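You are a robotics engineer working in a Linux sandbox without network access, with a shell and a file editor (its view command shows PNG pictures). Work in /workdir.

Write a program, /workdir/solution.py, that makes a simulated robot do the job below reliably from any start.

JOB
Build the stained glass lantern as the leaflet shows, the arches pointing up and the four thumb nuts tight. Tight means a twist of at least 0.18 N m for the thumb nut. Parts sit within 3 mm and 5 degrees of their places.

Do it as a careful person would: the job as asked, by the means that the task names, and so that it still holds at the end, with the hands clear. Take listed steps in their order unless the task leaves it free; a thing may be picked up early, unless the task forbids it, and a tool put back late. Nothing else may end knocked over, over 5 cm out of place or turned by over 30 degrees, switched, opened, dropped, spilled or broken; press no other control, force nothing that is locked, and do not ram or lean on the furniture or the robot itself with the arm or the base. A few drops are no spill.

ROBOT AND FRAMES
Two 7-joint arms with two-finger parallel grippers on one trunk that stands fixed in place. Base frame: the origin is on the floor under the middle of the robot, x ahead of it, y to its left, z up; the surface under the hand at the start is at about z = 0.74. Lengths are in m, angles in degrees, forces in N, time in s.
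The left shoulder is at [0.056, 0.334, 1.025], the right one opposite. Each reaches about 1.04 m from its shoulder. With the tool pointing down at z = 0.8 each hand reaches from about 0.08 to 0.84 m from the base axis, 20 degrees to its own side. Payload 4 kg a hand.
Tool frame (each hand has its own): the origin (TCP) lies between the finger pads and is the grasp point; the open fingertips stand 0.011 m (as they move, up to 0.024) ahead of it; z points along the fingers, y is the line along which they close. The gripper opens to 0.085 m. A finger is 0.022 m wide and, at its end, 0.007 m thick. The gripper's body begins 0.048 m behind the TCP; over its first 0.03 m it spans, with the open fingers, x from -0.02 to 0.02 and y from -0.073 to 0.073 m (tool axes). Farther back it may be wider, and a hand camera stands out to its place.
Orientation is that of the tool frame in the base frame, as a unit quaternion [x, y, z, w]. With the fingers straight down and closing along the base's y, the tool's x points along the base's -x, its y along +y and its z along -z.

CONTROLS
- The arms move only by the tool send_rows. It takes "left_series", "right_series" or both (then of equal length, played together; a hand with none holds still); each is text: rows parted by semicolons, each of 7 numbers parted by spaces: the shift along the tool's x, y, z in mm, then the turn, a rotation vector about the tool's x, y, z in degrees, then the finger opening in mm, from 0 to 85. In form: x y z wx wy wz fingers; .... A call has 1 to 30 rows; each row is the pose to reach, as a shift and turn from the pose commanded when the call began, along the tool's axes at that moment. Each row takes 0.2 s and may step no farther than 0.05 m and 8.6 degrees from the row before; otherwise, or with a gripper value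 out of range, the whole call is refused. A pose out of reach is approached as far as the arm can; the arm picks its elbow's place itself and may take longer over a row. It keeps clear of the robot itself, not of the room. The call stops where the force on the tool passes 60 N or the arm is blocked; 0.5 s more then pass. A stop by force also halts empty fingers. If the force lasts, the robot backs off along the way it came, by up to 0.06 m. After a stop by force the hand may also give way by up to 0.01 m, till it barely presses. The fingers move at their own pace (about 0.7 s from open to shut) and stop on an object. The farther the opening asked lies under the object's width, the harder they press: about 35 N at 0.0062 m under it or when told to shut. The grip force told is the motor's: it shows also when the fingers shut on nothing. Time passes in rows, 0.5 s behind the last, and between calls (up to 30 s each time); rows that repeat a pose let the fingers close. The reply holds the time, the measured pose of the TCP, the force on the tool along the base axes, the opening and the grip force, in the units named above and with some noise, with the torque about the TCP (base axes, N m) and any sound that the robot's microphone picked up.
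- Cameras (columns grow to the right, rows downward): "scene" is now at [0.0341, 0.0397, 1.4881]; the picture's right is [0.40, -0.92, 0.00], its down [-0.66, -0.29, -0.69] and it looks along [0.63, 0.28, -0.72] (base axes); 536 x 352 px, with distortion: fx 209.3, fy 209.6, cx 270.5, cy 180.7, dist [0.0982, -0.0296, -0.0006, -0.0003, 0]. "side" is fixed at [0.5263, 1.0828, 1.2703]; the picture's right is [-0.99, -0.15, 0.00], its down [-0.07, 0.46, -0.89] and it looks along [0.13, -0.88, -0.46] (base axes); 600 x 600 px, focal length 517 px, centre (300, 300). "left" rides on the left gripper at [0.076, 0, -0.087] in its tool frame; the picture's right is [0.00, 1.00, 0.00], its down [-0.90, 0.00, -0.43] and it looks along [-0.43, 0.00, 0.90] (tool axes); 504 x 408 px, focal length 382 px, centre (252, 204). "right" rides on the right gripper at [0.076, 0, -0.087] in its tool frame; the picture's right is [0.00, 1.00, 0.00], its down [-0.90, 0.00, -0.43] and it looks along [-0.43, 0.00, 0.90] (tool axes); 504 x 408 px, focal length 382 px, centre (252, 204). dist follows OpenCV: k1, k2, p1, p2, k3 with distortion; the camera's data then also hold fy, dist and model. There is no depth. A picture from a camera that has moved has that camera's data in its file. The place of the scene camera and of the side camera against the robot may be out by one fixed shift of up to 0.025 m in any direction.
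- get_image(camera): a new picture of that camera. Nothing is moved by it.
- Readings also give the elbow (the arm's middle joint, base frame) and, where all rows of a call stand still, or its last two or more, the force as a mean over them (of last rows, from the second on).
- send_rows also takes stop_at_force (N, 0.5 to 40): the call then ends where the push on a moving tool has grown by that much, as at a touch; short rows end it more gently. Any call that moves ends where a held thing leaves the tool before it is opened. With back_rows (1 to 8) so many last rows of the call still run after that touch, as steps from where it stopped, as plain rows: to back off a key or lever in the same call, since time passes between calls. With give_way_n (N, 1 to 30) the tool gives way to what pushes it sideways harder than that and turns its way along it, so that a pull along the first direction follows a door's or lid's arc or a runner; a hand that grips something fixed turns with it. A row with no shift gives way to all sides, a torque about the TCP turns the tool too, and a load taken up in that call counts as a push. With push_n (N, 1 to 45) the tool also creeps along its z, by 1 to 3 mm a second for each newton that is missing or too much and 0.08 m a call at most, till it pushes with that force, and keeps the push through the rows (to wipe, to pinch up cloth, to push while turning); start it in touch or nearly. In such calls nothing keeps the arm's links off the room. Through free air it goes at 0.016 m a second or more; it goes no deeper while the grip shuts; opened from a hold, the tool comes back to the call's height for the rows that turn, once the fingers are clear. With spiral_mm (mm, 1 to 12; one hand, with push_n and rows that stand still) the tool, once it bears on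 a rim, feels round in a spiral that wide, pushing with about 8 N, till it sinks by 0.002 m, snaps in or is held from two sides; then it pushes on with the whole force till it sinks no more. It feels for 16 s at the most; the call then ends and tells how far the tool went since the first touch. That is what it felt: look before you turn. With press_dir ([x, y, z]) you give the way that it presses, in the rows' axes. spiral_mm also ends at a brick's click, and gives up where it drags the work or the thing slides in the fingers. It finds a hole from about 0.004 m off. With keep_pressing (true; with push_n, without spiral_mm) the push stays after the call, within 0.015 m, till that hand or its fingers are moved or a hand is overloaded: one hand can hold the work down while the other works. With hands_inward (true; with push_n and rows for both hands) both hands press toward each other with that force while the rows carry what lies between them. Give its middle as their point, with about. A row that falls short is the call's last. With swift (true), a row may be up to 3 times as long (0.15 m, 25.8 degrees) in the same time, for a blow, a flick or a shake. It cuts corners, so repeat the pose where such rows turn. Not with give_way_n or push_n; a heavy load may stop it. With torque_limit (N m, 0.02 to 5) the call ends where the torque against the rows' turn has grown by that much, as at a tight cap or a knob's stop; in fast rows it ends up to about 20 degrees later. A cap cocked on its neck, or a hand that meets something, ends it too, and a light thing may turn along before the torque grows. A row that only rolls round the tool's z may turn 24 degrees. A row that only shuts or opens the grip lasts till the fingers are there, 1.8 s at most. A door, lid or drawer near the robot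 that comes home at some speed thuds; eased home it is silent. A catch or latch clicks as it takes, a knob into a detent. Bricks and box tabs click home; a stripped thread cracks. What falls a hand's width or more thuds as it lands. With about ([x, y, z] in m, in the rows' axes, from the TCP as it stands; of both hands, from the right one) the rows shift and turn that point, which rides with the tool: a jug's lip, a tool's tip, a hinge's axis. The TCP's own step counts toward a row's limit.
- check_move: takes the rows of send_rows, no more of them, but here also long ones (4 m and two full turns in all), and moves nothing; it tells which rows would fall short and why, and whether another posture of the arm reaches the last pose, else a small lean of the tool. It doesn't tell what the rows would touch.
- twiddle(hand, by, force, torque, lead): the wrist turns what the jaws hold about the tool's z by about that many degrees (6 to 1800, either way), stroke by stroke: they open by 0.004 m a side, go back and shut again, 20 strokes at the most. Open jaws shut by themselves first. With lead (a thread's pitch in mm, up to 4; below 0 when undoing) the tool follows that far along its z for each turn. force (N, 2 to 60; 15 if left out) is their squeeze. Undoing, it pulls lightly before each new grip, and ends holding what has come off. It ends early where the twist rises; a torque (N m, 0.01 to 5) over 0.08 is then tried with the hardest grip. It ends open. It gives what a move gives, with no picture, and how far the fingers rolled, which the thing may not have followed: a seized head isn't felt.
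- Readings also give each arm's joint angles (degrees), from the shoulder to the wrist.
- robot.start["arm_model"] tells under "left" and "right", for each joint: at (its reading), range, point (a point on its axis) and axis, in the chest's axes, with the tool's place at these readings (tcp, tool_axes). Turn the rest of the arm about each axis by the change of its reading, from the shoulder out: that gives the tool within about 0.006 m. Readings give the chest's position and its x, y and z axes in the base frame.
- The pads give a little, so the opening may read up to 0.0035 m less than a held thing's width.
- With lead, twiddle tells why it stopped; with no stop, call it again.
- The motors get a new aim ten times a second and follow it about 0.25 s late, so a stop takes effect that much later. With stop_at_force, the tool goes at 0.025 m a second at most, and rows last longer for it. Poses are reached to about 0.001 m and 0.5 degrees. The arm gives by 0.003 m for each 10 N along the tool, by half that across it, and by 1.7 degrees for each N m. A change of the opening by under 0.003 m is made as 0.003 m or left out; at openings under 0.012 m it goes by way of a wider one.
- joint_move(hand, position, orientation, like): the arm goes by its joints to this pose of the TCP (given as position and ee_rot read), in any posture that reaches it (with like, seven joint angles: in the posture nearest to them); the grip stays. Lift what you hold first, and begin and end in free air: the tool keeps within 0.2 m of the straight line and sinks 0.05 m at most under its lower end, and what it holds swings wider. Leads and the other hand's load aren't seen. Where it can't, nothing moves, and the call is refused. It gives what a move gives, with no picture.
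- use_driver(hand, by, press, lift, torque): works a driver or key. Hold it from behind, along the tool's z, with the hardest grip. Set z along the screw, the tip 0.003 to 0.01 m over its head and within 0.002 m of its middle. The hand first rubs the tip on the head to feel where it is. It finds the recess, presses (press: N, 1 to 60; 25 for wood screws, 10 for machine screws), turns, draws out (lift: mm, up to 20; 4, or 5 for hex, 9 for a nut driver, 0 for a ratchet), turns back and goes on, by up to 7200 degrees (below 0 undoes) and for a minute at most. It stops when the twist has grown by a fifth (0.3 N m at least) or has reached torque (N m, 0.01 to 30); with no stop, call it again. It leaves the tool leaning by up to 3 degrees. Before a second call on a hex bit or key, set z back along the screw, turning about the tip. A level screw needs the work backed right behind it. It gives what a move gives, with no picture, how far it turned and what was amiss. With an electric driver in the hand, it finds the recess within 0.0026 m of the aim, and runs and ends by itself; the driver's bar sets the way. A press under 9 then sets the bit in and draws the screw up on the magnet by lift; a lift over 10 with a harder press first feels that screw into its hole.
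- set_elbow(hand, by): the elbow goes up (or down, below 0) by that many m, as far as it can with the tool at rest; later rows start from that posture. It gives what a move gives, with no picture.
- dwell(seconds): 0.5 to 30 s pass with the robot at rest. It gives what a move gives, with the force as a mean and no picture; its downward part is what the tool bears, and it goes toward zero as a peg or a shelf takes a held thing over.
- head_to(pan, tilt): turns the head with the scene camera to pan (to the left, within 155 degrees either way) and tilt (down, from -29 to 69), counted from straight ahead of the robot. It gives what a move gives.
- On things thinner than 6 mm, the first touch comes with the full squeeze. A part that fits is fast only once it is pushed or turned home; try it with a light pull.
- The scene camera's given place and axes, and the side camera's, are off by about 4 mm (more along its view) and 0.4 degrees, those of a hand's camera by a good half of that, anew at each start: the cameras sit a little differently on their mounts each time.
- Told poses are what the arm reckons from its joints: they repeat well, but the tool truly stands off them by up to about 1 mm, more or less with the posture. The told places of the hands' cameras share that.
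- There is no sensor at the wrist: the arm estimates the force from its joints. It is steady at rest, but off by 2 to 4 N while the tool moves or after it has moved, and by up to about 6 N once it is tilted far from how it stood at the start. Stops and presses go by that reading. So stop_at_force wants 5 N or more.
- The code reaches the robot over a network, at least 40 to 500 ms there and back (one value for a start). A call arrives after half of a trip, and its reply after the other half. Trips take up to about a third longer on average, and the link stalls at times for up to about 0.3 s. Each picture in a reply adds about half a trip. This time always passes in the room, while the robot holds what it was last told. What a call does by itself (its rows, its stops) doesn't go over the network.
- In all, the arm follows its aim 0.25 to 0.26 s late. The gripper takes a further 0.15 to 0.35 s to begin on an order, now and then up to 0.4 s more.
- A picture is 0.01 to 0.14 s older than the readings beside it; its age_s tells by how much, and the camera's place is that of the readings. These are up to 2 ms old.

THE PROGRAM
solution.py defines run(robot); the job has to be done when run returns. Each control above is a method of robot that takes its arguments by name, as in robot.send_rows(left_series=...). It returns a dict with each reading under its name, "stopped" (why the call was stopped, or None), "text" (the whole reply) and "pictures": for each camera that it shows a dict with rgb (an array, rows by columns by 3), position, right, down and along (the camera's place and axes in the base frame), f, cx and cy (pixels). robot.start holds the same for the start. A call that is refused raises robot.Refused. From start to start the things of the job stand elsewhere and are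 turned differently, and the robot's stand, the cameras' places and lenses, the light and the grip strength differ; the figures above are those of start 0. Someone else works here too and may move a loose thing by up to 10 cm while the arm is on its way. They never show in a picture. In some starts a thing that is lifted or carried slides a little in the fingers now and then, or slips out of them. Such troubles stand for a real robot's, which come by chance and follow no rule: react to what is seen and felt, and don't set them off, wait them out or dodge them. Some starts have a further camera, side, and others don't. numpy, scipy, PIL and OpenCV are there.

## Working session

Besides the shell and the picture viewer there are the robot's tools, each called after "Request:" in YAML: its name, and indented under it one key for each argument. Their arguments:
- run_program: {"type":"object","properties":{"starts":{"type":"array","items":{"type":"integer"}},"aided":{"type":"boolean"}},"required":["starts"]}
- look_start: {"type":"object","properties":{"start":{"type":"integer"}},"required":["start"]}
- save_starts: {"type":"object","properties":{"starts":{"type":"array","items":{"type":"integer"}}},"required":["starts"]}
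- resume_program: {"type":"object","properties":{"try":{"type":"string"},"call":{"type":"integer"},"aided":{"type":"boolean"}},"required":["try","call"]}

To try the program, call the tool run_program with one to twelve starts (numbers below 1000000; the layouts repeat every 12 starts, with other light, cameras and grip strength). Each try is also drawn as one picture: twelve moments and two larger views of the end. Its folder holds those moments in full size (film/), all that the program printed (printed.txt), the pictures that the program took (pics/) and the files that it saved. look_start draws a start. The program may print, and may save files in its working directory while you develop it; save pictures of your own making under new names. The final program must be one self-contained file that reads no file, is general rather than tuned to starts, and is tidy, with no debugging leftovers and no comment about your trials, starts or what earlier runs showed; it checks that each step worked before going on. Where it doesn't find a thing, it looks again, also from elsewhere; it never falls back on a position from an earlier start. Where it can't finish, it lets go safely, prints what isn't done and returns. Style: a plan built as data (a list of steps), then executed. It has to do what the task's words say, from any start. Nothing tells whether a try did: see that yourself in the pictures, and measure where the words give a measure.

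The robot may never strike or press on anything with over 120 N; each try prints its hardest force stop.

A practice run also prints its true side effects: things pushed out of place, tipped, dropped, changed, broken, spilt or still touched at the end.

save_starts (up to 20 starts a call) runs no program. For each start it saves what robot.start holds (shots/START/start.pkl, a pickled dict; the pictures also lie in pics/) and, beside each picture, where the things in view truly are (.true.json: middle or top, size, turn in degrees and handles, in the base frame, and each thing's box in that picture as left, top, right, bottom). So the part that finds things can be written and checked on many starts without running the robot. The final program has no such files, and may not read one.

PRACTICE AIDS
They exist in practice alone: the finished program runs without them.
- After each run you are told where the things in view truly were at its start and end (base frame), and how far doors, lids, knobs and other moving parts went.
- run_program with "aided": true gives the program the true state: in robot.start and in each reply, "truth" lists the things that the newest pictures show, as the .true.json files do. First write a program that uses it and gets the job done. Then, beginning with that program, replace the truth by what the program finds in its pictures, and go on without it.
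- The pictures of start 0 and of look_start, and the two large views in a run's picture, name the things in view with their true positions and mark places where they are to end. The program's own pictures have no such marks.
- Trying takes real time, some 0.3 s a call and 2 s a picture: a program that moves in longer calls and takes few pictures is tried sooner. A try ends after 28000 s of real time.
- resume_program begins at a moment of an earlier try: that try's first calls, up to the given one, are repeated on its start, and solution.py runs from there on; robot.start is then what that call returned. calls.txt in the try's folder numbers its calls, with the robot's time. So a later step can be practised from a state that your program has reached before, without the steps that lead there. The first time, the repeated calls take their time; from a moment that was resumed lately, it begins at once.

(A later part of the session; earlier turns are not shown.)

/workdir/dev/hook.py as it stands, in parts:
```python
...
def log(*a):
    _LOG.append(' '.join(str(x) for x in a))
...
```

Request:
run_program:
  starts: [48,49,50,51,52,53,54,55,56,57,58,59]

```text
start 48: the program ran to its end; ended at 1059 s after 583 calls; force stops 0; side effects: none; picture: runs/014_start48/film.png
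truly, at the start (base frame, m): lantern base middle [0.647, 0.197, 0.807], turned -2.0 degrees; corner post middle [0.44, 0.192, 0.801], turned -74.0 degrees; corner post middle [0.458, 0.128, 0.801], turned -74.0 degrees; corner post middle [0.504, 0.21, 0.801], turned -74.0 degrees; corner post middle [0.522, 0.146, 0.801], turned -74.0 degrees; candle middle [0.838, 0.111, 0.765], turned -135.0 degrees; blue pane middle [0.739, 0.372, 0.798], turned -89.0 degrees; red pane middle [0.635, 0.37, 0.798], turned -89.0 degrees; green pane middle [0.791, 0.372, 0.798], turned -89.0 degrees; yellow pane middle [0.687, 0.371, 0.798], turned -89.0 degrees; crown plate middle [0.516, 0.487, 0.749], turned 42.0 degrees; lantern roof middle [0.43, -0.003, 0.775], turned 76.0 degrees; thumb nut middle [0.617, -0.135, 0.754], turned -166.0 degrees; thumb nut middle [0.692, -0.001, 0.754], turned -74.0 degrees; thumb nut middle [0.565, -0.113, 0.754], turned 105.0 degrees; thumb nut middle [0.567, -0.192, 0.754], turned -144.0 degrees
truly, at the end (base frame, m): lantern base middle [0.647, 0.197, 0.807], turned -2.0 degrees; corner post middle [0.6, 0.153, 0.808], turned -91.0 degrees; corner post middle [0.692, 0.151, 0.808], turned -91.0 degrees; corner post middle [0.694, 0.243, 0.808], turned -92.0 degrees; corner post middle [0.603, 0.245, 0.808], turned -92.0 degrees; candle middle [0.648, 0.198, 0.783], turned -105.0 degrees; blue pane middle [0.646, 0.152, 0.81], turned 178.0 degrees; red pane middle [0.693, 0.196, 0.81], turned 89.0 degrees; green pane middle [0.649, 0.244, 0.81], turned 178.0 degrees; yellow pane middle [0.601, 0.199, 0.81], turned 88.0 degrees; crown plate middle [0.648, 0.198, 0.872], turned -1.0 degrees; lantern roof middle [0.635, 0.18, 0.918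], turned 118.0 degrees; thumb nut middle [0.695, 0.242, 0.887], turned 39.0 degrees; thumb nut middle [0.692, 0.15, 0.887], turned -112.0 degrees; thumb nut middle [0.6, 0.153, 0.887], turned -5.0 degrees; thumb nut middle [0.603, 0.245, 0.887], turned 91.0 degrees
Trouble: the left arm was stopped: stopped in row 3 (left hand): the held thing left the tool; the commanded pose is now the measured one
Trouble: the roof is not between the fingers
Trouble: the roof is not where it was
Trouble: the roof is not where it was
Trouble: the roof is not where it was
Trouble: the roof is not where it was
Trouble: the roof is not where it was
Trouble: the roof is not where it was
Not done

start 49: the program ran to its end; ended at 952 s after 487 calls; force stops 0; side effects: none; picture: runs/014_start49/film.png
truly, at the start (base frame, m): lantern base middle [0.558, 0.102, 0.807], turned -53.0 degrees; corner post middle [0.519, -0.073, 0.801], turned -84.0 degrees; corner post middle [0.526, -0.139, 0.801], turned -84.0 degrees; corner post middle [0.585, -0.066, 0.801], turned -84.0 degrees; corner post middle [0.591, -0.132, 0.801], turned -84.0 degrees; candle middle [0.883, -0.065, 0.765], turned -90.0 degrees; blue pane middle [0.662, 0.268, 0.798], turned -91.0 degrees; red pane middle [0.558, 0.269, 0.798], turned -91.0 degrees; green pane middle [0.714, 0.267, 0.798], turned -91.0 degrees; yellow pane middle [0.61, 0.268, 0.798], turned -91.0 degrees; crown plate middle [0.586, 0.454, 0.749], turned -65.0 degrees; lantern roof middle [0.601, -0.238, 0.775], turned 71.0 degrees; thumb nut middle [0.702, -0.076, 0.754], turned -20.0 degrees; thumb nut middle [0.707, -0.248, 0.754], turned -116.0 degrees; thumb nut middle [0.698, 0.145, 0.754], turned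 -106.0 degrees; thumb nut middle [0.821, -0.09, 0.754], turned -29.0 degrees
truly, at the end (base frame, m): lantern base middle [0.557, 0.101, 0.807], turned -53.0 degrees; corner post middle [0.493, 0.111, 0.808], turned -53.0 degrees; corner post middle [0.622, 0.093, 0.808], turned -53.0 degrees; corner post middle [0.549, 0.037, 0.808], turned -143.0 degrees; corner post middle [0.567, 0.166, 0.808], turned -53.0 degrees; candle middle [0.558, 0.101, 0.783], turned -140.0 degrees; blue pane middle [0.522, 0.073, 0.81], turned -53.0 degrees; red pane middle [0.586, 0.064, 0.81], turned 37.0 degrees; green pane middle [0.595, 0.129, 0.81], turned -53.0 degrees; yellow pane middle [0.53, 0.138, 0.81], turned 37.0 degrees; crown plate middle [0.558, 0.101, 0.872], turned -143.0 degrees; lantern roof middle [0.558, 0.101, 0.908], turned 95.0 degrees; thumb nut middle [0.549, 0.037, 0.887], turned -152.0 degrees; thumb nut middle [0.622, 0.093, 0.887], turned -143.0 degrees; thumb nut middle [0.493, 0.111, 0.887], turned 93.0 degrees; thumb nut middle [0.567, 0.166, 0.887], turned -88.0 degrees
Trouble: the red pane does not go in
Trouble: the roof is not where it was
Trouble: the roof is not where it was
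Trouble: the roof is not where it was

start 50: the program ran to its end; ended at 412 s after 192 calls; force stops 0; side effects: none; picture: runs/014_start50/film.png
truly, at the start (base frame, m): lantern base middle [0.602, 0.211, 0.807], turned 10.0 degrees; corner post middle [0.54, 0.058, 0.801], turned -73.0 degrees; corner post middle [0.559, -0.005, 0.801], turned -73.0 degrees; corner post middle [0.603, 0.077, 0.801], turned -73.0 degrees; corner post middle [0.622, 0.014, 0.801], turned -73.0 degrees; candle middle [0.763, -0.012, 0.765], turned -76.0 degrees; blue pane middle [0.654, 0.367, 0.798], turned -91.0 degrees; red pane middle [0.55, 0.369, 0.798], turned -91.0 degrees; green pane middle [0.706, 0.366, 0.798], turned -91.0 degrees; yellow pane middle [0.602, 0.368, 0.798], turned -91.0 degrees; crown plate middle [0.612, 0.505, 0.749], turned 171.0 degrees; lantern roof middle [0.752, 0.189, 0.775], turned -179.0 degrees; thumb nut middle [0.742, 0.086, 0.754], turned 73.0 degrees; thumb nut middle [0.871, -0.04, 0.754], turned 23.0 degrees; thumb nut middle [0.488, 0.314, 0.754], turned -11.0 degrees; thumb nut middle [0.532, -0.181, 0.754], turned 180.0 degrees
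truly, at the end (base frame, m): lantern base middle [0.602, 0.211, 0.807], turned 10.0 degrees; corner post middle [0.565, 0.159, 0.808], turned 10.0 degrees; corner post middle [0.64, 0.265, 0.808], turned 11.0 degrees; corner post middle [0.655, 0.175, 0.808], turned -80.0 degrees; corner post middle [0.55, 0.249, 0.808], turned 10.0 degrees; candle middle [0.603, 0.212, 0.783], turned 22.0 degrees; blue pane middle [0.653, 0.367, 0.798], turned -91.0 degrees; red pane middle [0.549, 0.369, 0.798], turned -91.0 degrees; green pane middle [0.705, 0.367, 0.798], turned -91.0 degrees; yellow pane middle [0.601, 0.368, 0.798], turned -91.0 degrees; crown plate middle [0.612, 0.505, 0.749], turned 171.0 degrees; lantern roof middle [0.752, 0.189, 0.775], turned -179.0 degrees; thumb nut middle [0.742, 0.086, 0.754], turned 73.0 degrees; thumb nut middle [0.871, -0.04, 0.754], turned 23.0 degrees; thumb nut middle [0.488, 0.314, 0.754], turned -11.0 degrees; thumb nut middle [0.532, -0.181, 0.754], turned 180.0 degrees
Trouble: the left arm was stopped: stopped in row 4 (left hand): the held thing left the tool; the commanded pose is now the measured one
~~~^^^^^^
  File "solution.py", line 1196, in fetch
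    self.bring_nearer(thing)
    ~~~~~~~~~~~~~~~~~^^^^^^^
  File "solution.py", line 1172, in bring_nearer
    handle = min(self.bench.carrier(thing).riders, key=lambda rider: arm.distance(rider.place))
ValueError: min() iterable argument is empty

start 51: the program ran to its end; ended at 603 s after 259 calls; force stops 0; side effects: none; picture: runs/014_start51/film.png
truly, at the start (base frame, m): lantern base middle [0.601, 0.153, 0.807], turned -147.0 degrees; corner post middle [0.561, 0.001, 0.801], turned -104.0 degrees; corner post middle [0.545, -0.064, 0.801], turned -104.0 degrees; corner post middle [0.625, -0.015, 0.801], turned -104.0 degrees; corner post middle [0.609, -0.079, 0.801], turned -104.0 degrees; candle middle [0.914, -0.114, 0.765], turned -38.0 degrees; blue pane middle [0.703, 0.315, 0.798], turned -90.0 degrees; red pane middle [0.599, 0.315, 0.798], turned -90.0 degrees; green pane middle [0.755, 0.315, 0.798], turned -90.0 degrees; yellow pane middle [0.651, 0.315, 0.798], turned -90.0 degrees; crown plate middle [0.545, 0.504, 0.749], turned -20.0 degrees; lantern roof middle [0.805, 0.134, 0.775], turned -171.0 degrees; thumb nut middle [0.671, -0.16, 0.754], turned -98.0 degrees; thumb nut middle [0.763, -0.001, 0.754], turned 145.0 degrees; thumb nut middle [0.724, -0.21, 0.754], turned 94.0 degrees; thumb nut middle [0.596, -0.269, 0.754], turned 161.0 degrees
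truly, at the end (base frame, m): lantern base middle [0.601, 0.153, 0.807], turned -147.0 degrees; corner post middle [0.615, 0.216, 0.808], turned -57.0 degrees; corner post middle [0.538, 0.166, 0.808], turned -147.0 degrees; corner post middle [0.587, 0.088, 0.808], turned -147.0 degrees; corner post middle [0.665, 0.138, 0.808], turned -146.0 degrees; candle middle [0.602, 0.152, 0.783], turned -35.0 degrees; blue pane middle [0.703, 0.315, 0.798], turned -90.0 degrees; red pane middle [0.599, 0.315, 0.798], turned -90.0 degrees; green pane middle [0.635, 0.119, 0.901], turned 33.0 degrees; yellow pane middle [0.647, 0.315, 0.798], turned -90.0 degrees; crown plate middle [0.545, 0.504, 0.749], turned -20.0 degrees; lantern roof middle [0.805, 0.134, 0.775], turned -171.0 degrees; thumb nut middle [0.671, -0.16, 0.754], turned -98.0 degrees; thumb nut middle [0.763, -0.001, 0.754], turned 145.0 degrees; thumb nut middle [0.724, -0.21, 0.754], turned 94.0 degrees; thumb nut middle [0.596, -0.269, 0.754], turned 161.0 degrees
Trouble: the candle is not where it was
Trouble: the green pane does not go in
Trouble: the left arm was stopped: stopped in row 5 (left hand): the held thing left the tool; the commanded pose is now the measured one
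Trouble: the yellow pane was not found
Not done

start 52: the program ran to its end; ended at 333 s after 137 calls; force stops 0; side effects: none; picture: runs/014_start52/film.png
truly, at the start (base frame, m): lantern base middle [0.512, 0.059, 0.807], turned -77.0 degrees; corner post middle [0.636, -0.045, 0.801], turned -91.0 degrees; corner post middle [0.635, -0.111, 0.801], turned -91.0 degrees; corner post middle [0.702, -0.046, 0.801], turned -91.0 degrees; corner post middle [0.701, -0.112, 0.801], turned -91.0 degrees; candle middle [0.528, -0.124, 0.765], turned -164.0 degrees; blue pane middle [0.622, 0.251, 0.798], turned -68.0 degrees; red pane middle [0.526, 0.212, 0.798], turned -68.0 degrees; green pane middle [0.67, 0.271, 0.798], turned -68.0 degrees; yellow pane middle [0.574, 0.232, 0.798], turned -68.0 degrees; crown plate middle [0.794, 0.312, 0.749], turned -82.0 degrees; lantern roof middle [0.804, -0.034, 0.775], turned 109.0 degrees; thumb nut middle [0.493, -0.236, 0.754], turned 108.0 degrees; thumb nut middle [0.665, -0.179, 0.754], turned 149.0 degrees; thumb nut middle [0.63, 0.125, 0.754], turned -108.0 degrees; thumb nut middle [0.593, -0.29, 0.754], turned -15.0 degrees
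truly, at the end (base frame, m): lantern base middle [0.512, 0.059, 0.807], turned -77.0 degrees; corner post middle [0.458, 0.094, 0.808], turned -78.0 degrees; corner post middle [0.06, -0.168, 0.056], turned 112.0 degrees; corner post middle [0.702, -0.046, 0.801], turned -91.0 degrees; corner post middle [0.701, -0.112, 0.801], turned -91.0 degrees; candle middle [0.513, 0.06, 0.783], turned -90.0 degrees; blue pane middle [0.622, 0.251, 0.798], turned -68.0 degrees; red pane middle [0.526, 0.212, 0.798], turned -68.0 degrees; green pane middle [0.67, 0.271, 0.798], turned -68.0 degrees; yellow pane middle [0.574, 0.232, 0.798], turned -68.0 degrees; crown plate middle [0.794, 0.312, 0.749], turned -82.0 degrees; lantern roof middle [0.804, -0.034, 0.775], turned 109.0 degrees; thumb nut middle [0.493, -0.236, 0.754], turned 108.0 degrees; thumb nut middle [0.665, -0.179, 0.754], turned 149.0 degrees; thumb nut middle [0.63, 0.125, 0.754], turned -108.0 degrees; thumb nut middle [0.593, -0.29, 0.754], turned -15.0 degrees
Trouble: the candle is not where it was
Trouble: the left arm was stopped: stopped in row 20 (left hand): the held thing left the tool; the commanded pose is now the measured one
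Trouble: the post was not found
Not done

start 53: the program ran to its end; ended at 336 s after 116 calls; force stops 0; side effects: none; picture: runs/014_start53/film.png
truly, at the start (base frame, m): lantern base middle [0.728, 0.154, 0.807], turned 5.0 degrees; corner post middle [0.636, 0.019, 0.801], turned -81.0 degrees; corner post middle [0.646, -0.046, 0.801], turned -81.0 degrees; corner post middle [0.701, 0.029, 0.801], turned -81.0 degrees; corner post middle [0.711, -0.036, 0.801], turned -81.0 degrees; candle middle [0.561, 0.084, 0.765], turned 58.0 degrees; blue pane middle [0.718, 0.317, 0.798], turned -97.0 degrees; red pane middle [0.615, 0.329, 0.798], turned -97.0 degrees; green pane middle [0.77, 0.311, 0.798], turned -97.0 degrees; yellow pane middle [0.666, 0.323, 0.798], turned -97.0 degrees; crown plate middle [0.806, 0.481, 0.749], turned -107.0 degrees; lantern roof middle [0.881, -0.035, 0.775], turned -163.0 degrees; thumb nut middle [0.444, -0.052, 0.754], turned 3.0 degrees; thumb nut middle [0.377, -0.051, 0.754], turned -56.0 degrees; thumb nut middle [0.525, -0.144, 0.754], turned 66.0 degrees; thumb nut middle [0.453, 0.063, 0.754], turned -128.0 degrees
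truly, at the end (base frame, m): lantern base middle [0.689, 0.174, 0.807], turned 4.0 degrees; corner post middle [0.636, 0.019, 0.801], turned -81.0 degrees; corner post middle [0.646, -0.046, 0.801], turned -81.0 degrees; corner post middle [0.701, 0.029, 0.801], turned -81.0 degrees; corner post middle [0.711, -0.036, 0.801], turned -81.0 degrees; candle middle [0.561, 0.084, 0.765], turned 58.0 degrees; blue pane middle [0.718, 0.317, 0.798], turned -97.0 degrees; red pane middle [0.615, 0.329, 0.798], turned -97.0 degrees; green pane middle [0.77, 0.311, 0.798], turned -97.0 degrees; yellow pane middle [0.666, 0.323, 0.798], turned -97.0 degrees; crown plate middle [0.806, 0.481, 0.749], turned -107.0 degrees; lantern roof middle [0.881, -0.035, 0.775], turned -163.0 degrees; thumb nut middle [0.444, -0.052, 0.754], turned 3.0 degrees; thumb nut middle [0.377, -0.051, 0.754], turned -56.0 degrees; thumb nut middle [0.525, -0.144, 0.754], turned 66.0 degrees; thumb nut middle [0.453, 0.063, 0.754], turned -128.0 degrees
Trouble: the left arm was stopped: stopped in row 19 (left hand): the held thing left the tool; the commanded pose is now the measured one
Trouble: the base is not where it was
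Trouble: the pane rack has moved
Trouble: the pane rack has moved
Trouble: the pane rack has moved
Trouble: the pane rack has moved
Trouble: the pane rack has moved
Trouble: the pane rack has moved
Trouble: the pane rack has moved
Not done

start 54: the program ran to its end; ended at 1130 s after 524 calls; force stops 0; side effects: none; picture: runs/014_start54/film.png
truly, at the start (base frame, m): lantern base middle [0.658, 0.055, 0.807], turned 175.0 degrees; corner post middle [0.604, -0.07, 0.801], turned -92.0 degrees; corner post middle [0.602, -0.136, 0.801], turned -92.0 degrees; corner post middle [0.67, -0.072, 0.801], turned -92.0 degrees; corner post middle [0.668, -0.138, 0.801], turned -92.0 degrees; candle middle [0.812, -0.047, 0.765], turned -27.0 degrees; blue pane middle [0.664, 0.232, 0.798], turned -87.0 degrees; red pane middle [0.56, 0.227, 0.798], turned -87.0 degrees; green pane middle [0.716, 0.234, 0.798], turned -87.0 degrees; yellow pane middle [0.612, 0.229, 0.798], turned -87.0 degrees; crown plate middle [0.847, 0.398, 0.749], turned 179.0 degrees; lantern roof middle [0.859, -0.144, 0.775], turned 167.0 degrees; thumb nut middle [0.74, -0.221, 0.754], turned -23.0 degrees; thumb nut middle [0.51, -0.134, 0.754], turned 98.0 degrees; thumb nut middle [0.993, -0.201, 0.754], turned -20.0 degrees; thumb nut middle [0.759, -0.145, 0.754], turned 60.0 degrees
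truly, at the end (base frame, m): lantern base middle [0.628, 0.074, 0.807], turned 174.0 degrees; corner post middle [0.679, 0.114, 0.808], turned -95.0 degrees; corner post middle [0.587, 0.123, 0.808], turned -96.0 degrees; corner post middle [0.577, 0.032, 0.808], turned -96.0 degrees; corner post middle [0.669, 0.022, 0.808], turned -96.0 degrees; candle middle [0.629, 0.073, 0.783], turned 3.0 degrees; blue pane middle [0.633, 0.118, 0.81], turned -6.0 degrees; red pane middle [0.582, 0.077, 0.81], turned -96.0 degrees; green pane middle [0.623, 0.027, 0.81], turned -6.0 degrees; yellow pane middle [0.674, 0.069, 0.81], turned -96.0 degrees; crown plate middle [0.628, 0.073, 0.872], turned 174.0 degrees; lantern roof middle [0.628, 0.073, 0.908], turned -171.0 degrees; thumb nut middle [0.577, 0.032, 0.887], turned -145.0 degrees; thumb nut middle [0.678, 0.114, 0.887], turned -85.0 degrees; thumb nut middle [0.669, 0.022, 0.887], turned 152.0 degrees; thumb nut middle [0.587, 0.124, 0.887], turned -56.0 degrees
Trouble: the left arm was stopped: stopped in row 5 (left hand): the held thing left the tool; the commanded pose is now the measured one
Trouble: the thumb nut does not go in
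Trouble: the thumb nut does not go in
Trouble: the thumb nut does not go in
Trouble: the thumb nut does not go in
Trouble: the thumb nut does not go in
Trouble: the thumb nut does not go in

start 55: the program ran to its end; ended at 288 s after 114 calls; force stops 0; side effects: none; picture: runs/014_start55/film.png
truly, at the start (base frame, m): lantern base middle [0.675, 0.168, 0.807], turned -87.0 degrees; corner post middle [0.621, 0.025, 0.801], turned -107.0 degrees; corner post middle [0.602, -0.038, 0.801], turned -107.0 degrees; corner post middle [0.684, 0.006, 0.801], turned -107.0 degrees; corner post middle [0.665, -0.057, 0.801], turned -107.0 degrees; candle middle [0.774, -0.032, 0.765], turned 148.0 degrees; blue pane middle [0.683, 0.336, 0.798], turned -80.0 degrees; red pane middle [0.581, 0.318, 0.798], turned -80.0 degrees; green pane middle [0.734, 0.345, 0.798], turned -80.0 degrees; yellow pane middle [0.632, 0.327, 0.798], turned -80.0 degrees; crown plate middle [0.743, 0.524, 0.749], turned -131.0 degrees; lantern roof middle [0.826, 0.168, 0.775], turned -18.0 degrees; thumb nut middle [0.544, 0.214, 0.754], turned 13.0 degrees; thumb nut middle [0.572, -0.121, 0.754], turned -103.0 degrees; thumb nut middle [0.537, -0.059, 0.754], turned -64.0 degrees; thumb nut middle [0.457, 0.092, 0.754], turned -146.0 degrees
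truly, at the end (base frame, m): lantern base middle [0.66, 0.167, 0.807], turned -87.0 degrees; corner post middle [0.621, 0.025, 0.801], turned -107.0 degrees; corner post middle [0.602, -0.038, 0.801], turned -107.0 degrees; corner post middle [0.684, 0.006, 0.801], turned -107.0 degrees; corner post middle [0.665, -0.057, 0.801], turned -107.0 degrees; candle middle [0.774, -0.032, 0.765], turned 148.0 degrees; blue pane middle [0.683, 0.336, 0.798], turned -80.0 degrees; red pane middle [0.581, 0.318, 0.798], turned -80.0 degrees; green pane middle [0.734, 0.345, 0.798], turned -80.0 degrees; yellow pane middle [0.632, 0.327, 0.798], turned -80.0 degrees; crown plate middle [0.743, 0.524, 0.749], turned -131.0 degrees; lantern roof middle [0.826, 0.168, 0.775], turned -18.0 degrees; thumb nut middle [0.544, 0.214, 0.754], turned 13.0 degrees; thumb nut middle [0.572, -0.121, 0.754], turned -103.0 degrees; thumb nut middle [0.537, -0.059, 0.754], turned -64.0 degrees; thumb nut middle [0.457, 0.092, 0.754], turned -146.0 degrees
Trouble: the candle is not where it was
Trouble: the candle is not where it was
Trouble: the candle is not where it was
Trouble: the candle is not where it was
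Trouble: the candle is not where it was
Trouble: the candle is not where it was
Trouble: the candle is not where it was
Not done

start 56: the program ran to its end; ended at 1028 s after 527 calls; force stops 0; side effects: none; picture: runs/014_start56/film.png
truly, at the start (base frame, m): lantern base middle [0.652, 0.002, 0.807], turned 164.0 degrees; corner post middle [0.613, -0.126, 0.801], turned -88.0 degrees; corner post middle [0.615, -0.192, 0.801], turned -88.0 degrees; corner post middle [0.679, -0.124, 0.801], turned -88.0 degrees; corner post middle [0.68, -0.19, 0.801], turned -88.0 degrees; candle middle [0.745, -0.14, 0.765], turned 20.0 degrees; blue pane middle [0.718, 0.158, 0.798], turned -88.0 degrees; red pane middle [0.614, 0.154, 0.798], turned -88.0 degrees; green pane middle [0.77, 0.16, 0.798], turned -88.0 degrees; yellow pane middle [0.666, 0.156, 0.798], turned -88.0 degrees; crown plate middle [0.74, 0.341, 0.749], turned -86.0 degrees; lantern roof middle [0.719, -0.341, 0.775], turned -172.0 degrees; thumb nut middle [0.489, 0.075, 0.754], turned -96.0 degrees; thumb nut middle [0.434, -0.228, 0.754], turned -64.0 degrees; thumb nut middle [0.905, -0.303, 0.754], turned 98.0 degrees; thumb nut middle [0.51, -0.187, 0.754], turned 126.0 degrees
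truly, at the end (base frame, m): lantern base middle [0.596, 0.004, 0.807], turned 166.0 degrees; corner post middle [0.652, 0.036, 0.808], turned -105.0 degrees; corner post middle [0.563, 0.059, 0.808], turned -14.0 degrees; corner post middle [0.54, -0.03, 0.808], turned -15.0 degrees; corner post middle [0.629, -0.052, 0.808], turned -105.0 degrees; candle middle [0.596, 0.003, 0.783], turned 95.0 degrees; blue pane middle [0.608, 0.048, 0.81], turned -14.0 degrees; red pane middle [0.552, 0.014, 0.81], turned -105.0 degrees; green pane middle [0.58, -0.177, 0.759], turned -34.0 degrees; yellow pane middle [0.64, -0.008, 0.81], turned -104.0 degrees; crown plate middle [0.596, 0.002, 0.872], turned -104.0 degrees; lantern roof middle [0.719, -0.341, 0.775], turned -172.0 degrees; thumb nut middle [0.652, 0.037, 0.887], turned -5.0 degrees; thumb nut middle [0.563, 0.059, 0.887], turned 174.0 degrees; thumb nut middle [0.629, -0.053, 0.887], turned 65.0 degrees; thumb nut middle [0.54, -0.03, 0.887], turned 19.0 degrees
Trouble: the green pane does not go in
Trouble: the yellow pane does not go in
Trouble: the thumb nut does not go in
Trouble: the thumb nut does not go in
Trouble: the thumb nut does not go in
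Trouble: the roof is not where it was
Trouble: the roof is not where it was
Trouble: the roof is not where it was
Trouble: the roof is not where it was
Trouble: the roof is not where it was
Trouble: the roof is not where it was
Trouble: the roof is not where it was
Not done

start 57: the program ran to its end; ended at 1039 s after 485 calls; force stops 0; side effects: none; picture: runs/014_start57/film.png
truly, at the start (base frame, m): lantern base middle [0.596, 0.057, 0.807], turned -89.0 degrees; corner post middle [0.441, -0.079, 0.801], turned -94.0 degrees; corner post middle [0.437, -0.145, 0.801], turned -94.0 degrees; corner post middle [0.507, -0.084, 0.801], turned -94.0 degrees; corner post middle [0.502, -0.149, 0.801], turned -94.0 degrees; candle middle [0.727, -0.162, 0.765], turned 49.0 degrees; blue pane middle [0.702, 0.219, 0.798], turned -92.0 degrees; red pane middle [0.598, 0.223, 0.798], turned -92.0 degrees; green pane middle [0.754, 0.217, 0.798], turned -92.0 degrees; yellow pane middle [0.65, 0.221, 0.798], turned -92.0 degrees; crown plate middle [0.424, 0.259, 0.749], turned -114.0 degrees; lantern roof middle [0.678, -0.287, 0.775], turned -49.0 degrees; thumb nut middle [0.81, -0.088, 0.754], turned 167.0 degrees; thumb nut middle [0.487, -0.22, 0.754], turned -119.0 degrees; thumb nut middle [0.669, -0.068, 0.754], turned 134.0 degrees; thumb nut middle [0.649, -0.13, 0.754], turned -122.0 degrees
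truly, at the end (base frame, m): lantern base middle [0.596, 0.058, 0.807], turned -89.0 degrees; corner post middle [0.55, 0.103, 0.808], turned -89.0 degrees; corner post middle [0.552, 0.011, 0.808], turned -90.0 degrees; corner post middle [0.643, 0.012, 0.808], turned -90.0 degrees; corner post middle [0.642, 0.105, 0.808], turned -89.0 degrees; candle middle [0.597, 0.058, 0.783], turned 35.0 degrees; blue pane middle [0.551, 0.057, 0.81], turned -90.0 degrees; red pane middle [0.598, 0.012, 0.81], turned 1.0 degrees; green pane middle [0.643, 0.058, 0.81], turned -89.0 degrees; yellow pane middle [0.596, 0.104, 0.81], turned 1.0 degrees; crown plate middle [0.597, 0.058, 0.872], turned -179.0 degrees; lantern roof middle [0.596, 0.058, 0.908], turned -18.0 degrees; thumb nut middle [0.642, 0.104, 0.887], turned 122.0 degrees; thumb nut middle [0.55, 0.103, 0.887], turned 131.0 degrees; thumb nut middle [0.551, 0.011, 0.887], turned 41.0 degrees; thumb nut middle [0.643, 0.012, 0.887], turned 100.0 degrees
Trouble: the thumb nut does not go in
Trouble: the thumb nut does not go in
Trouble: the roof is not where it was
Trouble: the roof is not where it was
Trouble: the roof is not where it was
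Trouble: the roof is not where it was

start 58: the program ran to its end; ended at 1063 s after 459 calls; force stops 0; side effects: none; picture: runs/014_start58/film.png
truly, at the start (base frame, m): lantern base middle [0.548, 0.075, 0.807], turned 93.0 degrees; corner post middle [0.516, -0.066, 0.801], turned -111.0 degrees; corner post middle [0.492, -0.128, 0.801], turned -111.0 degrees; corner post middle [0.577, -0.09, 0.801], turned -111.0 degrees; corner post middle [0.553, -0.151, 0.801], turned -111.0 degrees; candle middle [0.705, -0.071, 0.765], turned 178.0 degrees; blue pane middle [0.653, 0.215, 0.798], turned -90.0 degrees; red pane middle [0.549, 0.215, 0.798], turned -90.0 degrees; green pane middle [0.705, 0.215, 0.798], turned -90.0 degrees; yellow pane middle [0.601, 0.215, 0.798], turned -90.0 degrees; crown plate middle [0.546, 0.413, 0.749], turned -155.0 degrees; lantern roof middle [0.821, 0.011, 0.775], turned -64.0 degrees; thumb nut middle [0.708, -0.244, 0.754], turned -61.0 degrees; thumb nut middle [0.58, -0.292, 0.754], turned 143.0 degrees; thumb nut middle [0.882, -0.123, 0.754], turned 153.0 degrees; thumb nut middle [0.694, 0.027, 0.754], turned 66.0 degrees
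truly, at the end (base frame, m): lantern base middle [0.548, 0.075, 0.807], turned 93.0 degrees; corner post middle [0.595, 0.031, 0.808], turned -88.0 degrees; corner post middle [0.591, 0.123, 0.808], turned -87.0 degrees; corner post middle [0.499, 0.119, 0.808], turned -88.0 degrees; corner post middle [0.504, 0.027, 0.808], turned -87.0 degrees; candle middle [0.548, 0.076, 0.783], turned 167.0 degrees; blue pane middle [0.594, 0.077, 0.81], turned -87.0 degrees; red pane middle [0.545, 0.121, 0.81], turned 3.0 degrees; green pane middle [0.501, 0.074, 0.81], turned -87.0 degrees; yellow pane middle [0.55, 0.03, 0.81], turned 3.0 degrees; crown plate middle [0.548, 0.075, 0.872], turned -177.0 degrees; lantern roof middle [0.548, 0.075, 0.908], turned -59.0 degrees; thumb nut middle [0.499, 0.119, 0.887], turned -167.0 degrees; thumb nut middle [0.591, 0.123, 0.887], turned 103.0 degrees; thumb nut middle [0.503, 0.027, 0.887], turned -106.0 degrees; thumb nut middle [0.595, 0.031, 0.887], turned -143.0 degrees
Trouble: the left arm was stopped: stopped in row 5 (left hand): the held thing left the tool; the commanded pose is now the measured one
Trouble: the roof is not where it was
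Trouble: the roof is not between the fingers

start 59: the program ran to its end; ended at 907 s after 417 calls; force stops 0; side effects: none; picture: runs/014_start59/film.png
truly, at the start (base frame, m): lantern base middle [0.652, 0.144, 0.807], turned -75.0 degrees; corner post middle [0.564, -0.017, 0.801], turned -94.0 degrees; corner post middle [0.56, -0.083, 0.801], turned -94.0 degrees; corner post middle [0.63, -0.021, 0.801], turned -94.0 degrees; corner post middle [0.626, -0.087, 0.801], turned -94.0 degrees; candle middle [0.526, -0.164, 0.765], turned -106.0 degrees; blue pane middle [0.666, 0.324, 0.798], turned -86.0 degrees; red pane middle [0.562, 0.317, 0.798], turned -86.0 degrees; green pane middle [0.717, 0.328, 0.798], turned -86.0 degrees; yellow pane middle [0.614, 0.321, 0.798], turned -86.0 degrees; crown plate middle [0.503, 0.483, 0.749], turned -3.0 degrees; lantern roof middle [0.805, 0.019, 0.775], turned 160.0 degrees; thumb nut middle [0.905, -0.057, 0.754], turned 24.0 degrees; thumb nut middle [0.498, 0.1, 0.754], turned 31.0 degrees; thumb nut middle [0.659, -0.151, 0.754], turned 108.0 degrees; thumb nut middle [0.741, -0.148, 0.754], turned 15.0 degrees
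truly, at the end (base frame, m): lantern base middle [0.652, 0.144, 0.807], turned -75.0 degrees; corner post middle [0.597, 0.176, 0.808], turned -75.0 degrees; corner post middle [0.62, 0.087, 0.808], turned -75.0 degrees; corner post middle [0.709, 0.111, 0.808], turned -75.0 degrees; corner post middle [0.685, 0.2, 0.808], turned -75.0 degrees; candle middle [0.653, 0.144, 0.783], turned -32.0 degrees; blue pane middle [0.609, 0.131, 0.81], turned -75.0 degrees; red pane middle [0.665, 0.099, 0.81], turned 15.0 degrees; green pane middle [0.697, 0.155, 0.81], turned -75.0 degrees; yellow pane middle [0.641, 0.187, 0.81], turned 15.0 degrees; crown plate middle [0.653, 0.144, 0.872], turned -75.0 degrees; lantern roof middle [0.652, 0.144, 0.908], turned 175.0 degrees; thumb nut middle [0.685, 0.2, 0.887], turned -70.0 degrees; thumb nut middle [0.596, 0.176, 0.887], turned -94.0 degrees; thumb nut middle [0.62, 0.087, 0.887], turned -34.0 degrees; thumb nut middle [0.709, 0.111, 0.887], turned -36.0 degrees
```

```bash
cd /workdir; cat > dev/tr_ctx.sh <<'E'
#!/bin/sh
# context of the first N troubles
grep -v '~~' runs/$1/log.txt | grep -m${2:-1} -B${3:-6} -A${4:-2} "${5:-TROUBLE}" | cut -c1-175 | sed 's/the commanded pose is now the measured one//; s/array//g; s/  */ /g'
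E
chmod +x dev/tr_ctx.sh; for n in 48 50 52 53; do echo == $n; dev/tr_ctx.sh 014_start$n 1 5 4 'left the tool'; done
```

```text
== 48
 fit v94 base 0.80 n 1662 d [ 0.29 0.03 0.12 -0. -0. 0.02] at [645.84 198.05 739.55 -0. -0. -1.5 ]
 fit v94 base 0.80 n 1662 d [ 0.01 -0. -0.42 -0. -0. -0. ] at [645.85 198.05 739.58 -0. -0. -1.5 ]
 fit v95 crown plate 0.97 n 413 d [-1.4 1.4 -0.07 -0. 0. 0.03] at [514.42 487.17 739.93 -0. 0. 42.27]
 fit v96 crown plate 0.83 n 401 d [ 0.16 0.12 -0.46 -0. 0. -0.01] at [514.58 487.29 739.54 -0. 0. 42.26]
 take ('left', 'tilt 0 roll 9 spare 255 gap 56.3', ([ 0.6, -0.6, -1.1]), ([ -6. , 45.2, 20.7, 99.5, -23.2, 39.5, 11.9]))
 >> send_rows stopped in row 3 (left hand): the held thing left the tool; | t 532.4 call 290 [(([514., 487., 888.]), 0.0), (a
!! TROUBLE in mount : the left arm was stopped: stopped in row 3 (left hand): the held thing left the tool; | call 290
* recover | call 290 t 532.4
* find_again crown plate | call 293 t 537.3
 seek ('crown plate', np.True_, ([513.39, 485.77, 740. , -0. , -0. , 40.75]))
== 50
 fit v61 pane rack 0.88 n 932 d [-0.42 -0.61 -0.58 -0. 0. -0.03] at [626.07 365.96 739.42 -0. 0. 89.22]
 fit v61 green pane 0.90 n 181 d [-0.4 0.46 -0.05 0.15 0.49 0.19] at [703.66 365.36 745.94 0.15 0.49 89.41]
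 fit v62 pane rack 0.87 n 640 d [-0.07 0.45 -0.58 -0. -0. -0.09] at [626. 366.4 739.41 -0. -0. 89.13]
 fit v62 green pane 0.90 n 174 d [ 0.45 -0.09 0.02 -0.16 -0.32 -0.15] at [704.04 365.59 745.96 -0.01 0.17 89.17]
 take ('left', 'tilt 0 roll 87 spare 81 gap 4.0', ([-0.5, 0.3, 2.1]), ([ 4.6, 57.2, 20.5, 54.2, -18.2, 71.2, -76.6]))
 >> send_rows stopped in row 4 (left hand): the held thing left the tool; | t 387.0 call 182 [(([699., 363., 961.]), 0.0), (a
!! TROUBLE in mount : the left arm was stopped: stopped in row 4 (left hand): the held thing left the tool; | call 182
* recover | call 182 t 387.0
* find_again green pane | call 185 t 392.0
 seek ('green pane', np.True_, ([919.47, 367.32, 740. , -0. , 0. , 97.67]))
== 52
 fit v39 post holder 0.77 n 1015 d [ 0.51 0.03 -0.65 0. 0. 0.06] at [669.1 -80.24 739.35 0. 0. -0.96]
 fit v39 post 0.66 n 258 d [ 0.09 -0.08 -0.02 0.03 -0.04 -0.1 ] at [ 635.65 -112.77 745.98 0.03 -0.04 -1.06]
 fit v40 post holder 0.64 n 1001 d [-0.04 0.18 -0.47 0. 0. 0.15] at [669.07 -80.06 739.53 0. 0. -0.81]
 fit v40 post 0.66 n 252 d [-0.18 0.02 -0.04 0.01 0.03 -0.26] at [ 635.52 -112.66 745.95 0.03 -0.01 -1.17]
 take ('left', 'tilt 10 roll 40 spare 39 gap 19.9', ([2.1, 0.8, 1. ]), ([ 35. , 64.1, -18.5, 39.2, 24.6, 71.5, -48. ]))
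 >> send_rows stopped in row 20 (left hand): the held thing left the tool; | t 273.1 call 107 [(([432., -65., 995.]), 0.0), (
!! TROUBLE in mount : the left arm was stopped: stopped in row 20 (left hand): the held thing left the tool; | call 107
* recover | call 107 t 273.1
* find_again post | call 110 t 279.0
 seek ('post', False, ([432.59, -67.58, 740. , -0. , -0. , -77.63]))
== 53
 seek ('thumb nut', np.True_, ([443.49, -47.02, 740. , -0. , -0. , 0. ]))
* draw base | call 19 t 22.7
 fit v12 base 0.92 n 930 d [-0.37 -0.99 -0.88 0. 0. -0.01] at [726.53 158.69 739.12 0. 0. 4.87]
 fit v13 base 0.86 n 702 d [ 0.15 -0.51 -1.13 0. 0. -0.01] at [726.68 158.18 738.87 0. 0. 4.86]
 take ('left', 'tilt 0 roll 19 spare 45 gap 48.1', ([ 2. , -2.5, -0.2]), ([ 15.1, 67.1, 1.8, 40.7, -2. , 72. , -18.2]))
 >> send_rows stopped in row 19 (left hand): the held thing left the tool; | t 66.8 call 28 [(([656., 173., 784.]), 0.0), (ar
!! TROUBLE in draw : the left arm was stopped: stopped in row 19 (left hand): the held thing left the tool; | call 31
* recover | call 31 t 72.6
* study_base | call 33 t 76.5
 fit v14 base 0.20 n 995 d [ 1.62 -0.65 -1.1 0. -0. -0.48] at [655.19 172.49 738.9 0. 0. 4.38]
```

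```bash
cd /workdir && for n in 49 51 56; do echo == $n; dev/tr_ctx.sh 014_start$n 2 40 0 'pane does not' | grep -v 'fit v[0-9]* post\|base\|rack' | awk '/pane.*n [0-9]* d \[ *-?0\. +-?0\. +-?0\. /{print substr($0,1,28); next} {print}' | tail -22; done
```

```text
== 49
 fit v68 yellow pane 0.78 n 
 fit v69 yellow pane 0.75 n 
 align (([ 0.12, -0.43, 0.12, -0.06, -0.11, 0.12]), 'spare 167', ([ 0.4, -0.2, -0.7]))
 lower ('11.0 went 11.20', 'F', ([0.9, 0.1, 0. ]), '')
 lower ('97.9 went 97.00', 'F', ([2.7, 0.7, 1. ]), '')
 fit v70 yellow pane 0.91 n 54 d [ 0.07 -0.1 -0.27 0.08 0.06 -0.28] at [ 529.51 136.7 757.58 0.08 0.06 -143.18]
 inspect ('yellow pane', ([ 0. , 0.12, -0.27, -0.1 , 0. , -0.28]))
* mount red pane | call 213 t 398.6
 fit v71 red pane 0.89 n 201 d [-0.04 0.2 0.02 -0.25 -0.02 0.28] at [555.83 267.2 746.12 -0.25 -0.02 89.37]
 fit v72 red pane 0.80 n 200 d [-0.11 -0.5 -0.08 -0.18 0.06 -0.07] at [555.84 267.71 746.04 -0.43 0.04 89.24]
 take ('left', 'tilt 0 roll -83 spare 217 gap 4.1', ([2. , 0.3, 0.6]), ([10. , 38.6, 4.9, 92.3, -4. , 49.4, 87.1]))
 fit v73 red pane 0.87 n 175 d [-0.97 0.2 0.74 0.14 0.48 0.03] at [ 620.01 14.41 888.76 0.15 -0.34 -143.15]
 fit v74 red pane 0.70 n 175
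 fit v75 red pane 0.59 n 175
 fit v75 red pane 0.72 n 173 d [ 0.2 -0.11 0.64 0.09 0.97 -0.07] at [ 586.14 65.28 865.61 0.72 -0.57 -143.06]
 best v75 red pane 0.79 d [-2.45 -0.13 6.56 0.18 1.45 0.03]
 fit v76 red pane 0.64 n 179
 align (([-0.27, 0.19, 0.1 , 0.02, 0.24, -0.06]), 'spare 93', ([ 1.4, -1. , 0.2]))
 lower ('11.0 went 5.20', 'F', ([ 1.7, -1.2, 2.2]), 'stopped in row 10 (left hand): the force on the tool changed by as much as was asked; the ')
!! TROUBLE in mount : the red pane does not go in | call 232
== 51
 inspect ('post', ([-0.38, -0.47, -0.99, -0.2 , -0.02, -0.01]))
* mount green pane | call 176 t 436.2
 fit v59 green pane 0.75 n 199 d [ 0.05 -0.17 -0.02 -0.05 0.05 -0.26] at [755.64 314.76 746.39 -0.05 0.05 89.78]
 fit v60 green pane 0.84 n 200 d [ 0.81 0.04 0.02 0.33 -0.42 0.01] at [756.61 314.99 746.41 0.29 -0.36 89.94]
 take ('left', 'tilt 0 roll -88 spare 24 gap 4.1', ([-0.3, 0.6, 1.9]), ([ -7.3, 70.3, -40.1, 31.1, 37.3, 85.3, 77.7]))
 fit v61 green pane 0.86 n 167 d [ 0.11 -0.15 1.75 0. -0.1 0.02] at [ 658.85 63.41 888.6 -0.11 0.08 -147.33]
 fit v62 green pane 0.38 n 1
 fit v62 green pane 0.55 n 172 d [ 2.35 -0. 1.5 -0.04 0.27 0. ] at [ 629.08 114.76 871.01 0. -0.16 -147.34]
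 best v62 green pane 0.78 d [-2.05 -0.02 9.55 -0.22 -0.68 -0.26]
 fit v62 green pane 0.68 n 178 d [-0.22 0.01 0.32 0.04 -0.31 -0.02] at [ 623.5 110.92 862.69 -0.8 0.83 -147.06]
 fit v63 green pane 0.70 n 1
 fit v64 green pane 0.68 n 1
 fit v65 green pane 0.69 n 1
 fit v66 green pane 0.64 n 1
 fit v67 green pane 0.57 n 1
 align (([-1.62, -0.06, 2. , -0.02, 0.77, -0.26]), 'spare 73', ([-1. , -0.3, 0.7]))
 lower ('11.0 went 7.50', 'F', ([-1.2, -0.4, 6.2]), '')
!! TROUBLE in mount : the green pane does not go in | call 202
== 56
 >> send_rows stopped in row 9 (left hand): the force on the tool changed by as much as was asked; the commanded pose now li | t 402.0 call 197 [(([581., -39., 956.]), 
 lower ('98.1 went 19.70', 'F', ([0.8, 0.3, 0.2]), 'stopped in row 9 (left hand): the force on the tool changed by as much as was asked; the c')
 >> send_rows stopped in row 7 (left hand): the force on the tool changed by as much as was asked; the commanded pose now li | t 403.9 call 198 [(([585., -40., 953.]), 
 lower ('78.4 went 3.40', 'F', ([ 2.5, -1. , -0.4]), 'stopped in row 7 (left hand): the force on the tool changed by as much as was asked; the c')
 >> send_rows stopped in row 10 (left hand): the force on the tool changed by as much as was asked; the commanded pose now l | t 406.4 call 199 [(([594., -43., 943.]), 
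 lower ('75.0 went 10.30', 'F', ([ 1.7, -0.7, -1. ]), 'stopped in row 10 (left hand): the force on the tool changed by as much as was asked; the ')
 fit v67 green pane 0.63 n 54 d [-0.02 -0.08 0.05 0.07 -0.02 0.01] at [585.03 -38.66 757.98 0.07 -0.02 -14.39]
 inspect ('green pane', ([ 0. , -0.09, 0.05, 0.07, -0. , 0.01]))
* mount yellow pane | call 203 t 411.3
 fit v68 yellow pane 0.85 n 172 d [ 1.09 0.15 0.04 0.28 -0.41 0.07] at [667.68 158.19 746.22 0.28 -0.41 -87.35]
 fit v69 yellow pane 0.90 n 200 d [-0.06 -0.24 -0.03 -0.39 0.03 -0.2 ] at [667.56 158.37 746.2 -0.11 -0.38 -87.56]
 take ('left', 'tilt 10 roll -76 spare 106 gap 4.1', ([-0.1, 1.1, 1.8]), ([ -6.9, 59.4, -43.1, 62.5, 29.4, 65.8, 57.8]))
 fit v70 yellow pane 0.92 n 159 d [-0.02 -0.39 1.11 -0.04 0.02 0.02] at [ 708.33 -26.5 889.72 -3.49 -6.28 -104.52]
 fit v71 yellow pane 0.67 n 
 fit v72 yellow pane 0.61 n 
 fit v72 yellow pane 0.84 n 159 d [-0.53 -0.02 0.72 -0.1 -0.77 0.01] at [ 641.63 -4.48 865.34 0.59 -0.06 -104.47]
 best v72 yellow pane 0.87 d [-1.92 0.02 4.15 -0.12 -0.68 -0.07]
 fit v73 yellow pane 0.75 n 
 fit v74 yellow pane 0.72 n 
 align (([-0.12, -0.14, -0.01, 0.03, 0.11, 0.34]), 'spare 34', ([ 1.2, -0.6, -1.2]))
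 lower ('11.0 went 5.20', 'F', ([ 0.6, -0.9, 1.6]), 'stopped in row 10 (left hand): the force on the tool changed by as much as was asked; the ')
!! TROUBLE in mount : the yellow pane does not go in | call 224
```

```bash
cd /workdir && grep -v '~~' runs/014_start56/log.txt | sed -n '/mount green/,/mount yellow/p' | grep -v 'fit v[0-9]* post\|base\|rack\|>>' | awk '/pane.*n [0-9]* d \[ *-?0\. +-?0\. +-?0\. /{print substr($0,1,30); next} {print}' | cut -c1-150 | sed 's/array//g; s/  */ /g'; python3 dev/ov.py 014_start49 73 76 -c 2 -s 2.4 --crop 130 50 380 408; cp v/m.png v/a.png; python3 dev/ov.py 014_start51 61 67 -c 2 -s 2.4 --crop 170 50 340 408; python3 -c "
import cv2,numpy as np
cv2.imwrite('v/m.png',np.hstack([cv2.imread('v/a.png'),cv2.imread('v/m.png')]))"
```

```text
* mount green pane | call 166 t 345.4
 fit v57 green pane 0.94 n 168 d [ 0.39 0. 0.03 0. -0.07 -0. ] at [770.47 162.19 746.22 0. -0.07 -87.55]
 fit v58 green pane 0.95 n 168 d [-0.95 0.15 0.1 0.11 0.59 -0.07] at [769.69 162.39 746.32 0.11 0.52 -87.53]
 take ('left', 'tilt 20 roll -82 spare 18 gap 4.1', ([1.4, 1.5, 0.7]), ([ -3.2, 74.7, -47.9, 25.4, 26.7, 82.1, 73.7]))
 fit v59 green pane 0.91 n 157 d [ 0.38 -0.4 0.27 -0.02 0.87 -0.01] at [570.85 -98.59 890.81 -0.36 -1.24 -14.85]
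 fit v60 green pane 0.45 n 1
 fit v60 green pane 0.82 n 136 d [-0.14 -0.26 0.34 -0.13 -0.27 -0.06] at [584.21 -37.41 871.88 0.01 0.08 -14.37]
 best v60 green pane 0.82 d [-6.22 -0.04 17.09 1.01 -0.15 -0.05]
 fit v61 green pane 0.75 n 1
 fit v62 green pane 0.62 n 1
 align (([-0.27, -0.18, -0.18, 0. , 0.07, -0.06]), 'spare 143', ([ 0. , -1.2, -1.1]))
 lower ('11.0 went 4.00', 'F', ([ 0.7, 0.4, -1.3]), 'stopped in row 9 (left hand): the force on the tool changed by as much as was asked; the 
!! TROUBLE in mount : the green pane does not go in | call 186
* recover | call 186 t 384.8
* mount green pane | call 186 t 384.8
 fit v63 green pane 0.91 n 159 d [-0.04 0.22 0.12 -0.01 0.25 0.06] at [571.04 -97.34 890.95 -0.13 -0.36 -14.38]
 fit v64 green pane 0.47 n 1
 fit v64 green pane 0.77 n 158 d [-0.3 -0.13 0.3 -0. -0.18 -0.05] at [584.85 -37.84 872.14 -0.02 -0.05 -14.31]
 best v64 green pane 0.89 d [-8.47 0.19 24.33 -0.91 1.19 -0.2 ]
 fit v64 green pane 0.89 n 218 d [-0.04 -0. 0.05 -0. 0.01 -0. ] at [586.87 -40.19 846.87 -1.24 -1.16 -14.47]
 fit v65 green pane 0.63 n 2
 fit v66 green pane 0.70 n 2
 align (([-0. , -0.45, -0.06, 0.24, 0.09, -0.14]), 'spare 122', ([-0.7, 1.5, -0.2]))
 lower ('11.0 went 10.80', 'F', ([1. , 0.8, 0. ]), '')
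 lower ('98.1 went 19.70', 'F', ([0.8, 0.3, 0.2]), 'stopped in row 9 (left hand): the force on the tool changed by as much as was asked; the c'
 lower ('78.4 went 3.40', 'F', ([ 2.5, -1. , -0.4]), 'stopped in row 7 (left hand): the force on the tool changed by as much as was asked; the 
 lower ('75.0 went 10.30', 'F', ([ 1.7, -0.7, -1. ]), 'stopped in row 10 (left hand): the force on the tool changed by as much as was asked; th
 fit v67 green pane 0.63 n 54 d [-0.02 -0.08 0.05 0.07 -0.02 0.01] at [585.03 -38.66 757.98 0.07 -0.02 -14.39]
 inspect ('green pane', ([ 0. , -0.09, 0.05, 0.07, -0. , 0.01]))
* mount yellow pane | call 203 t 411.3
```

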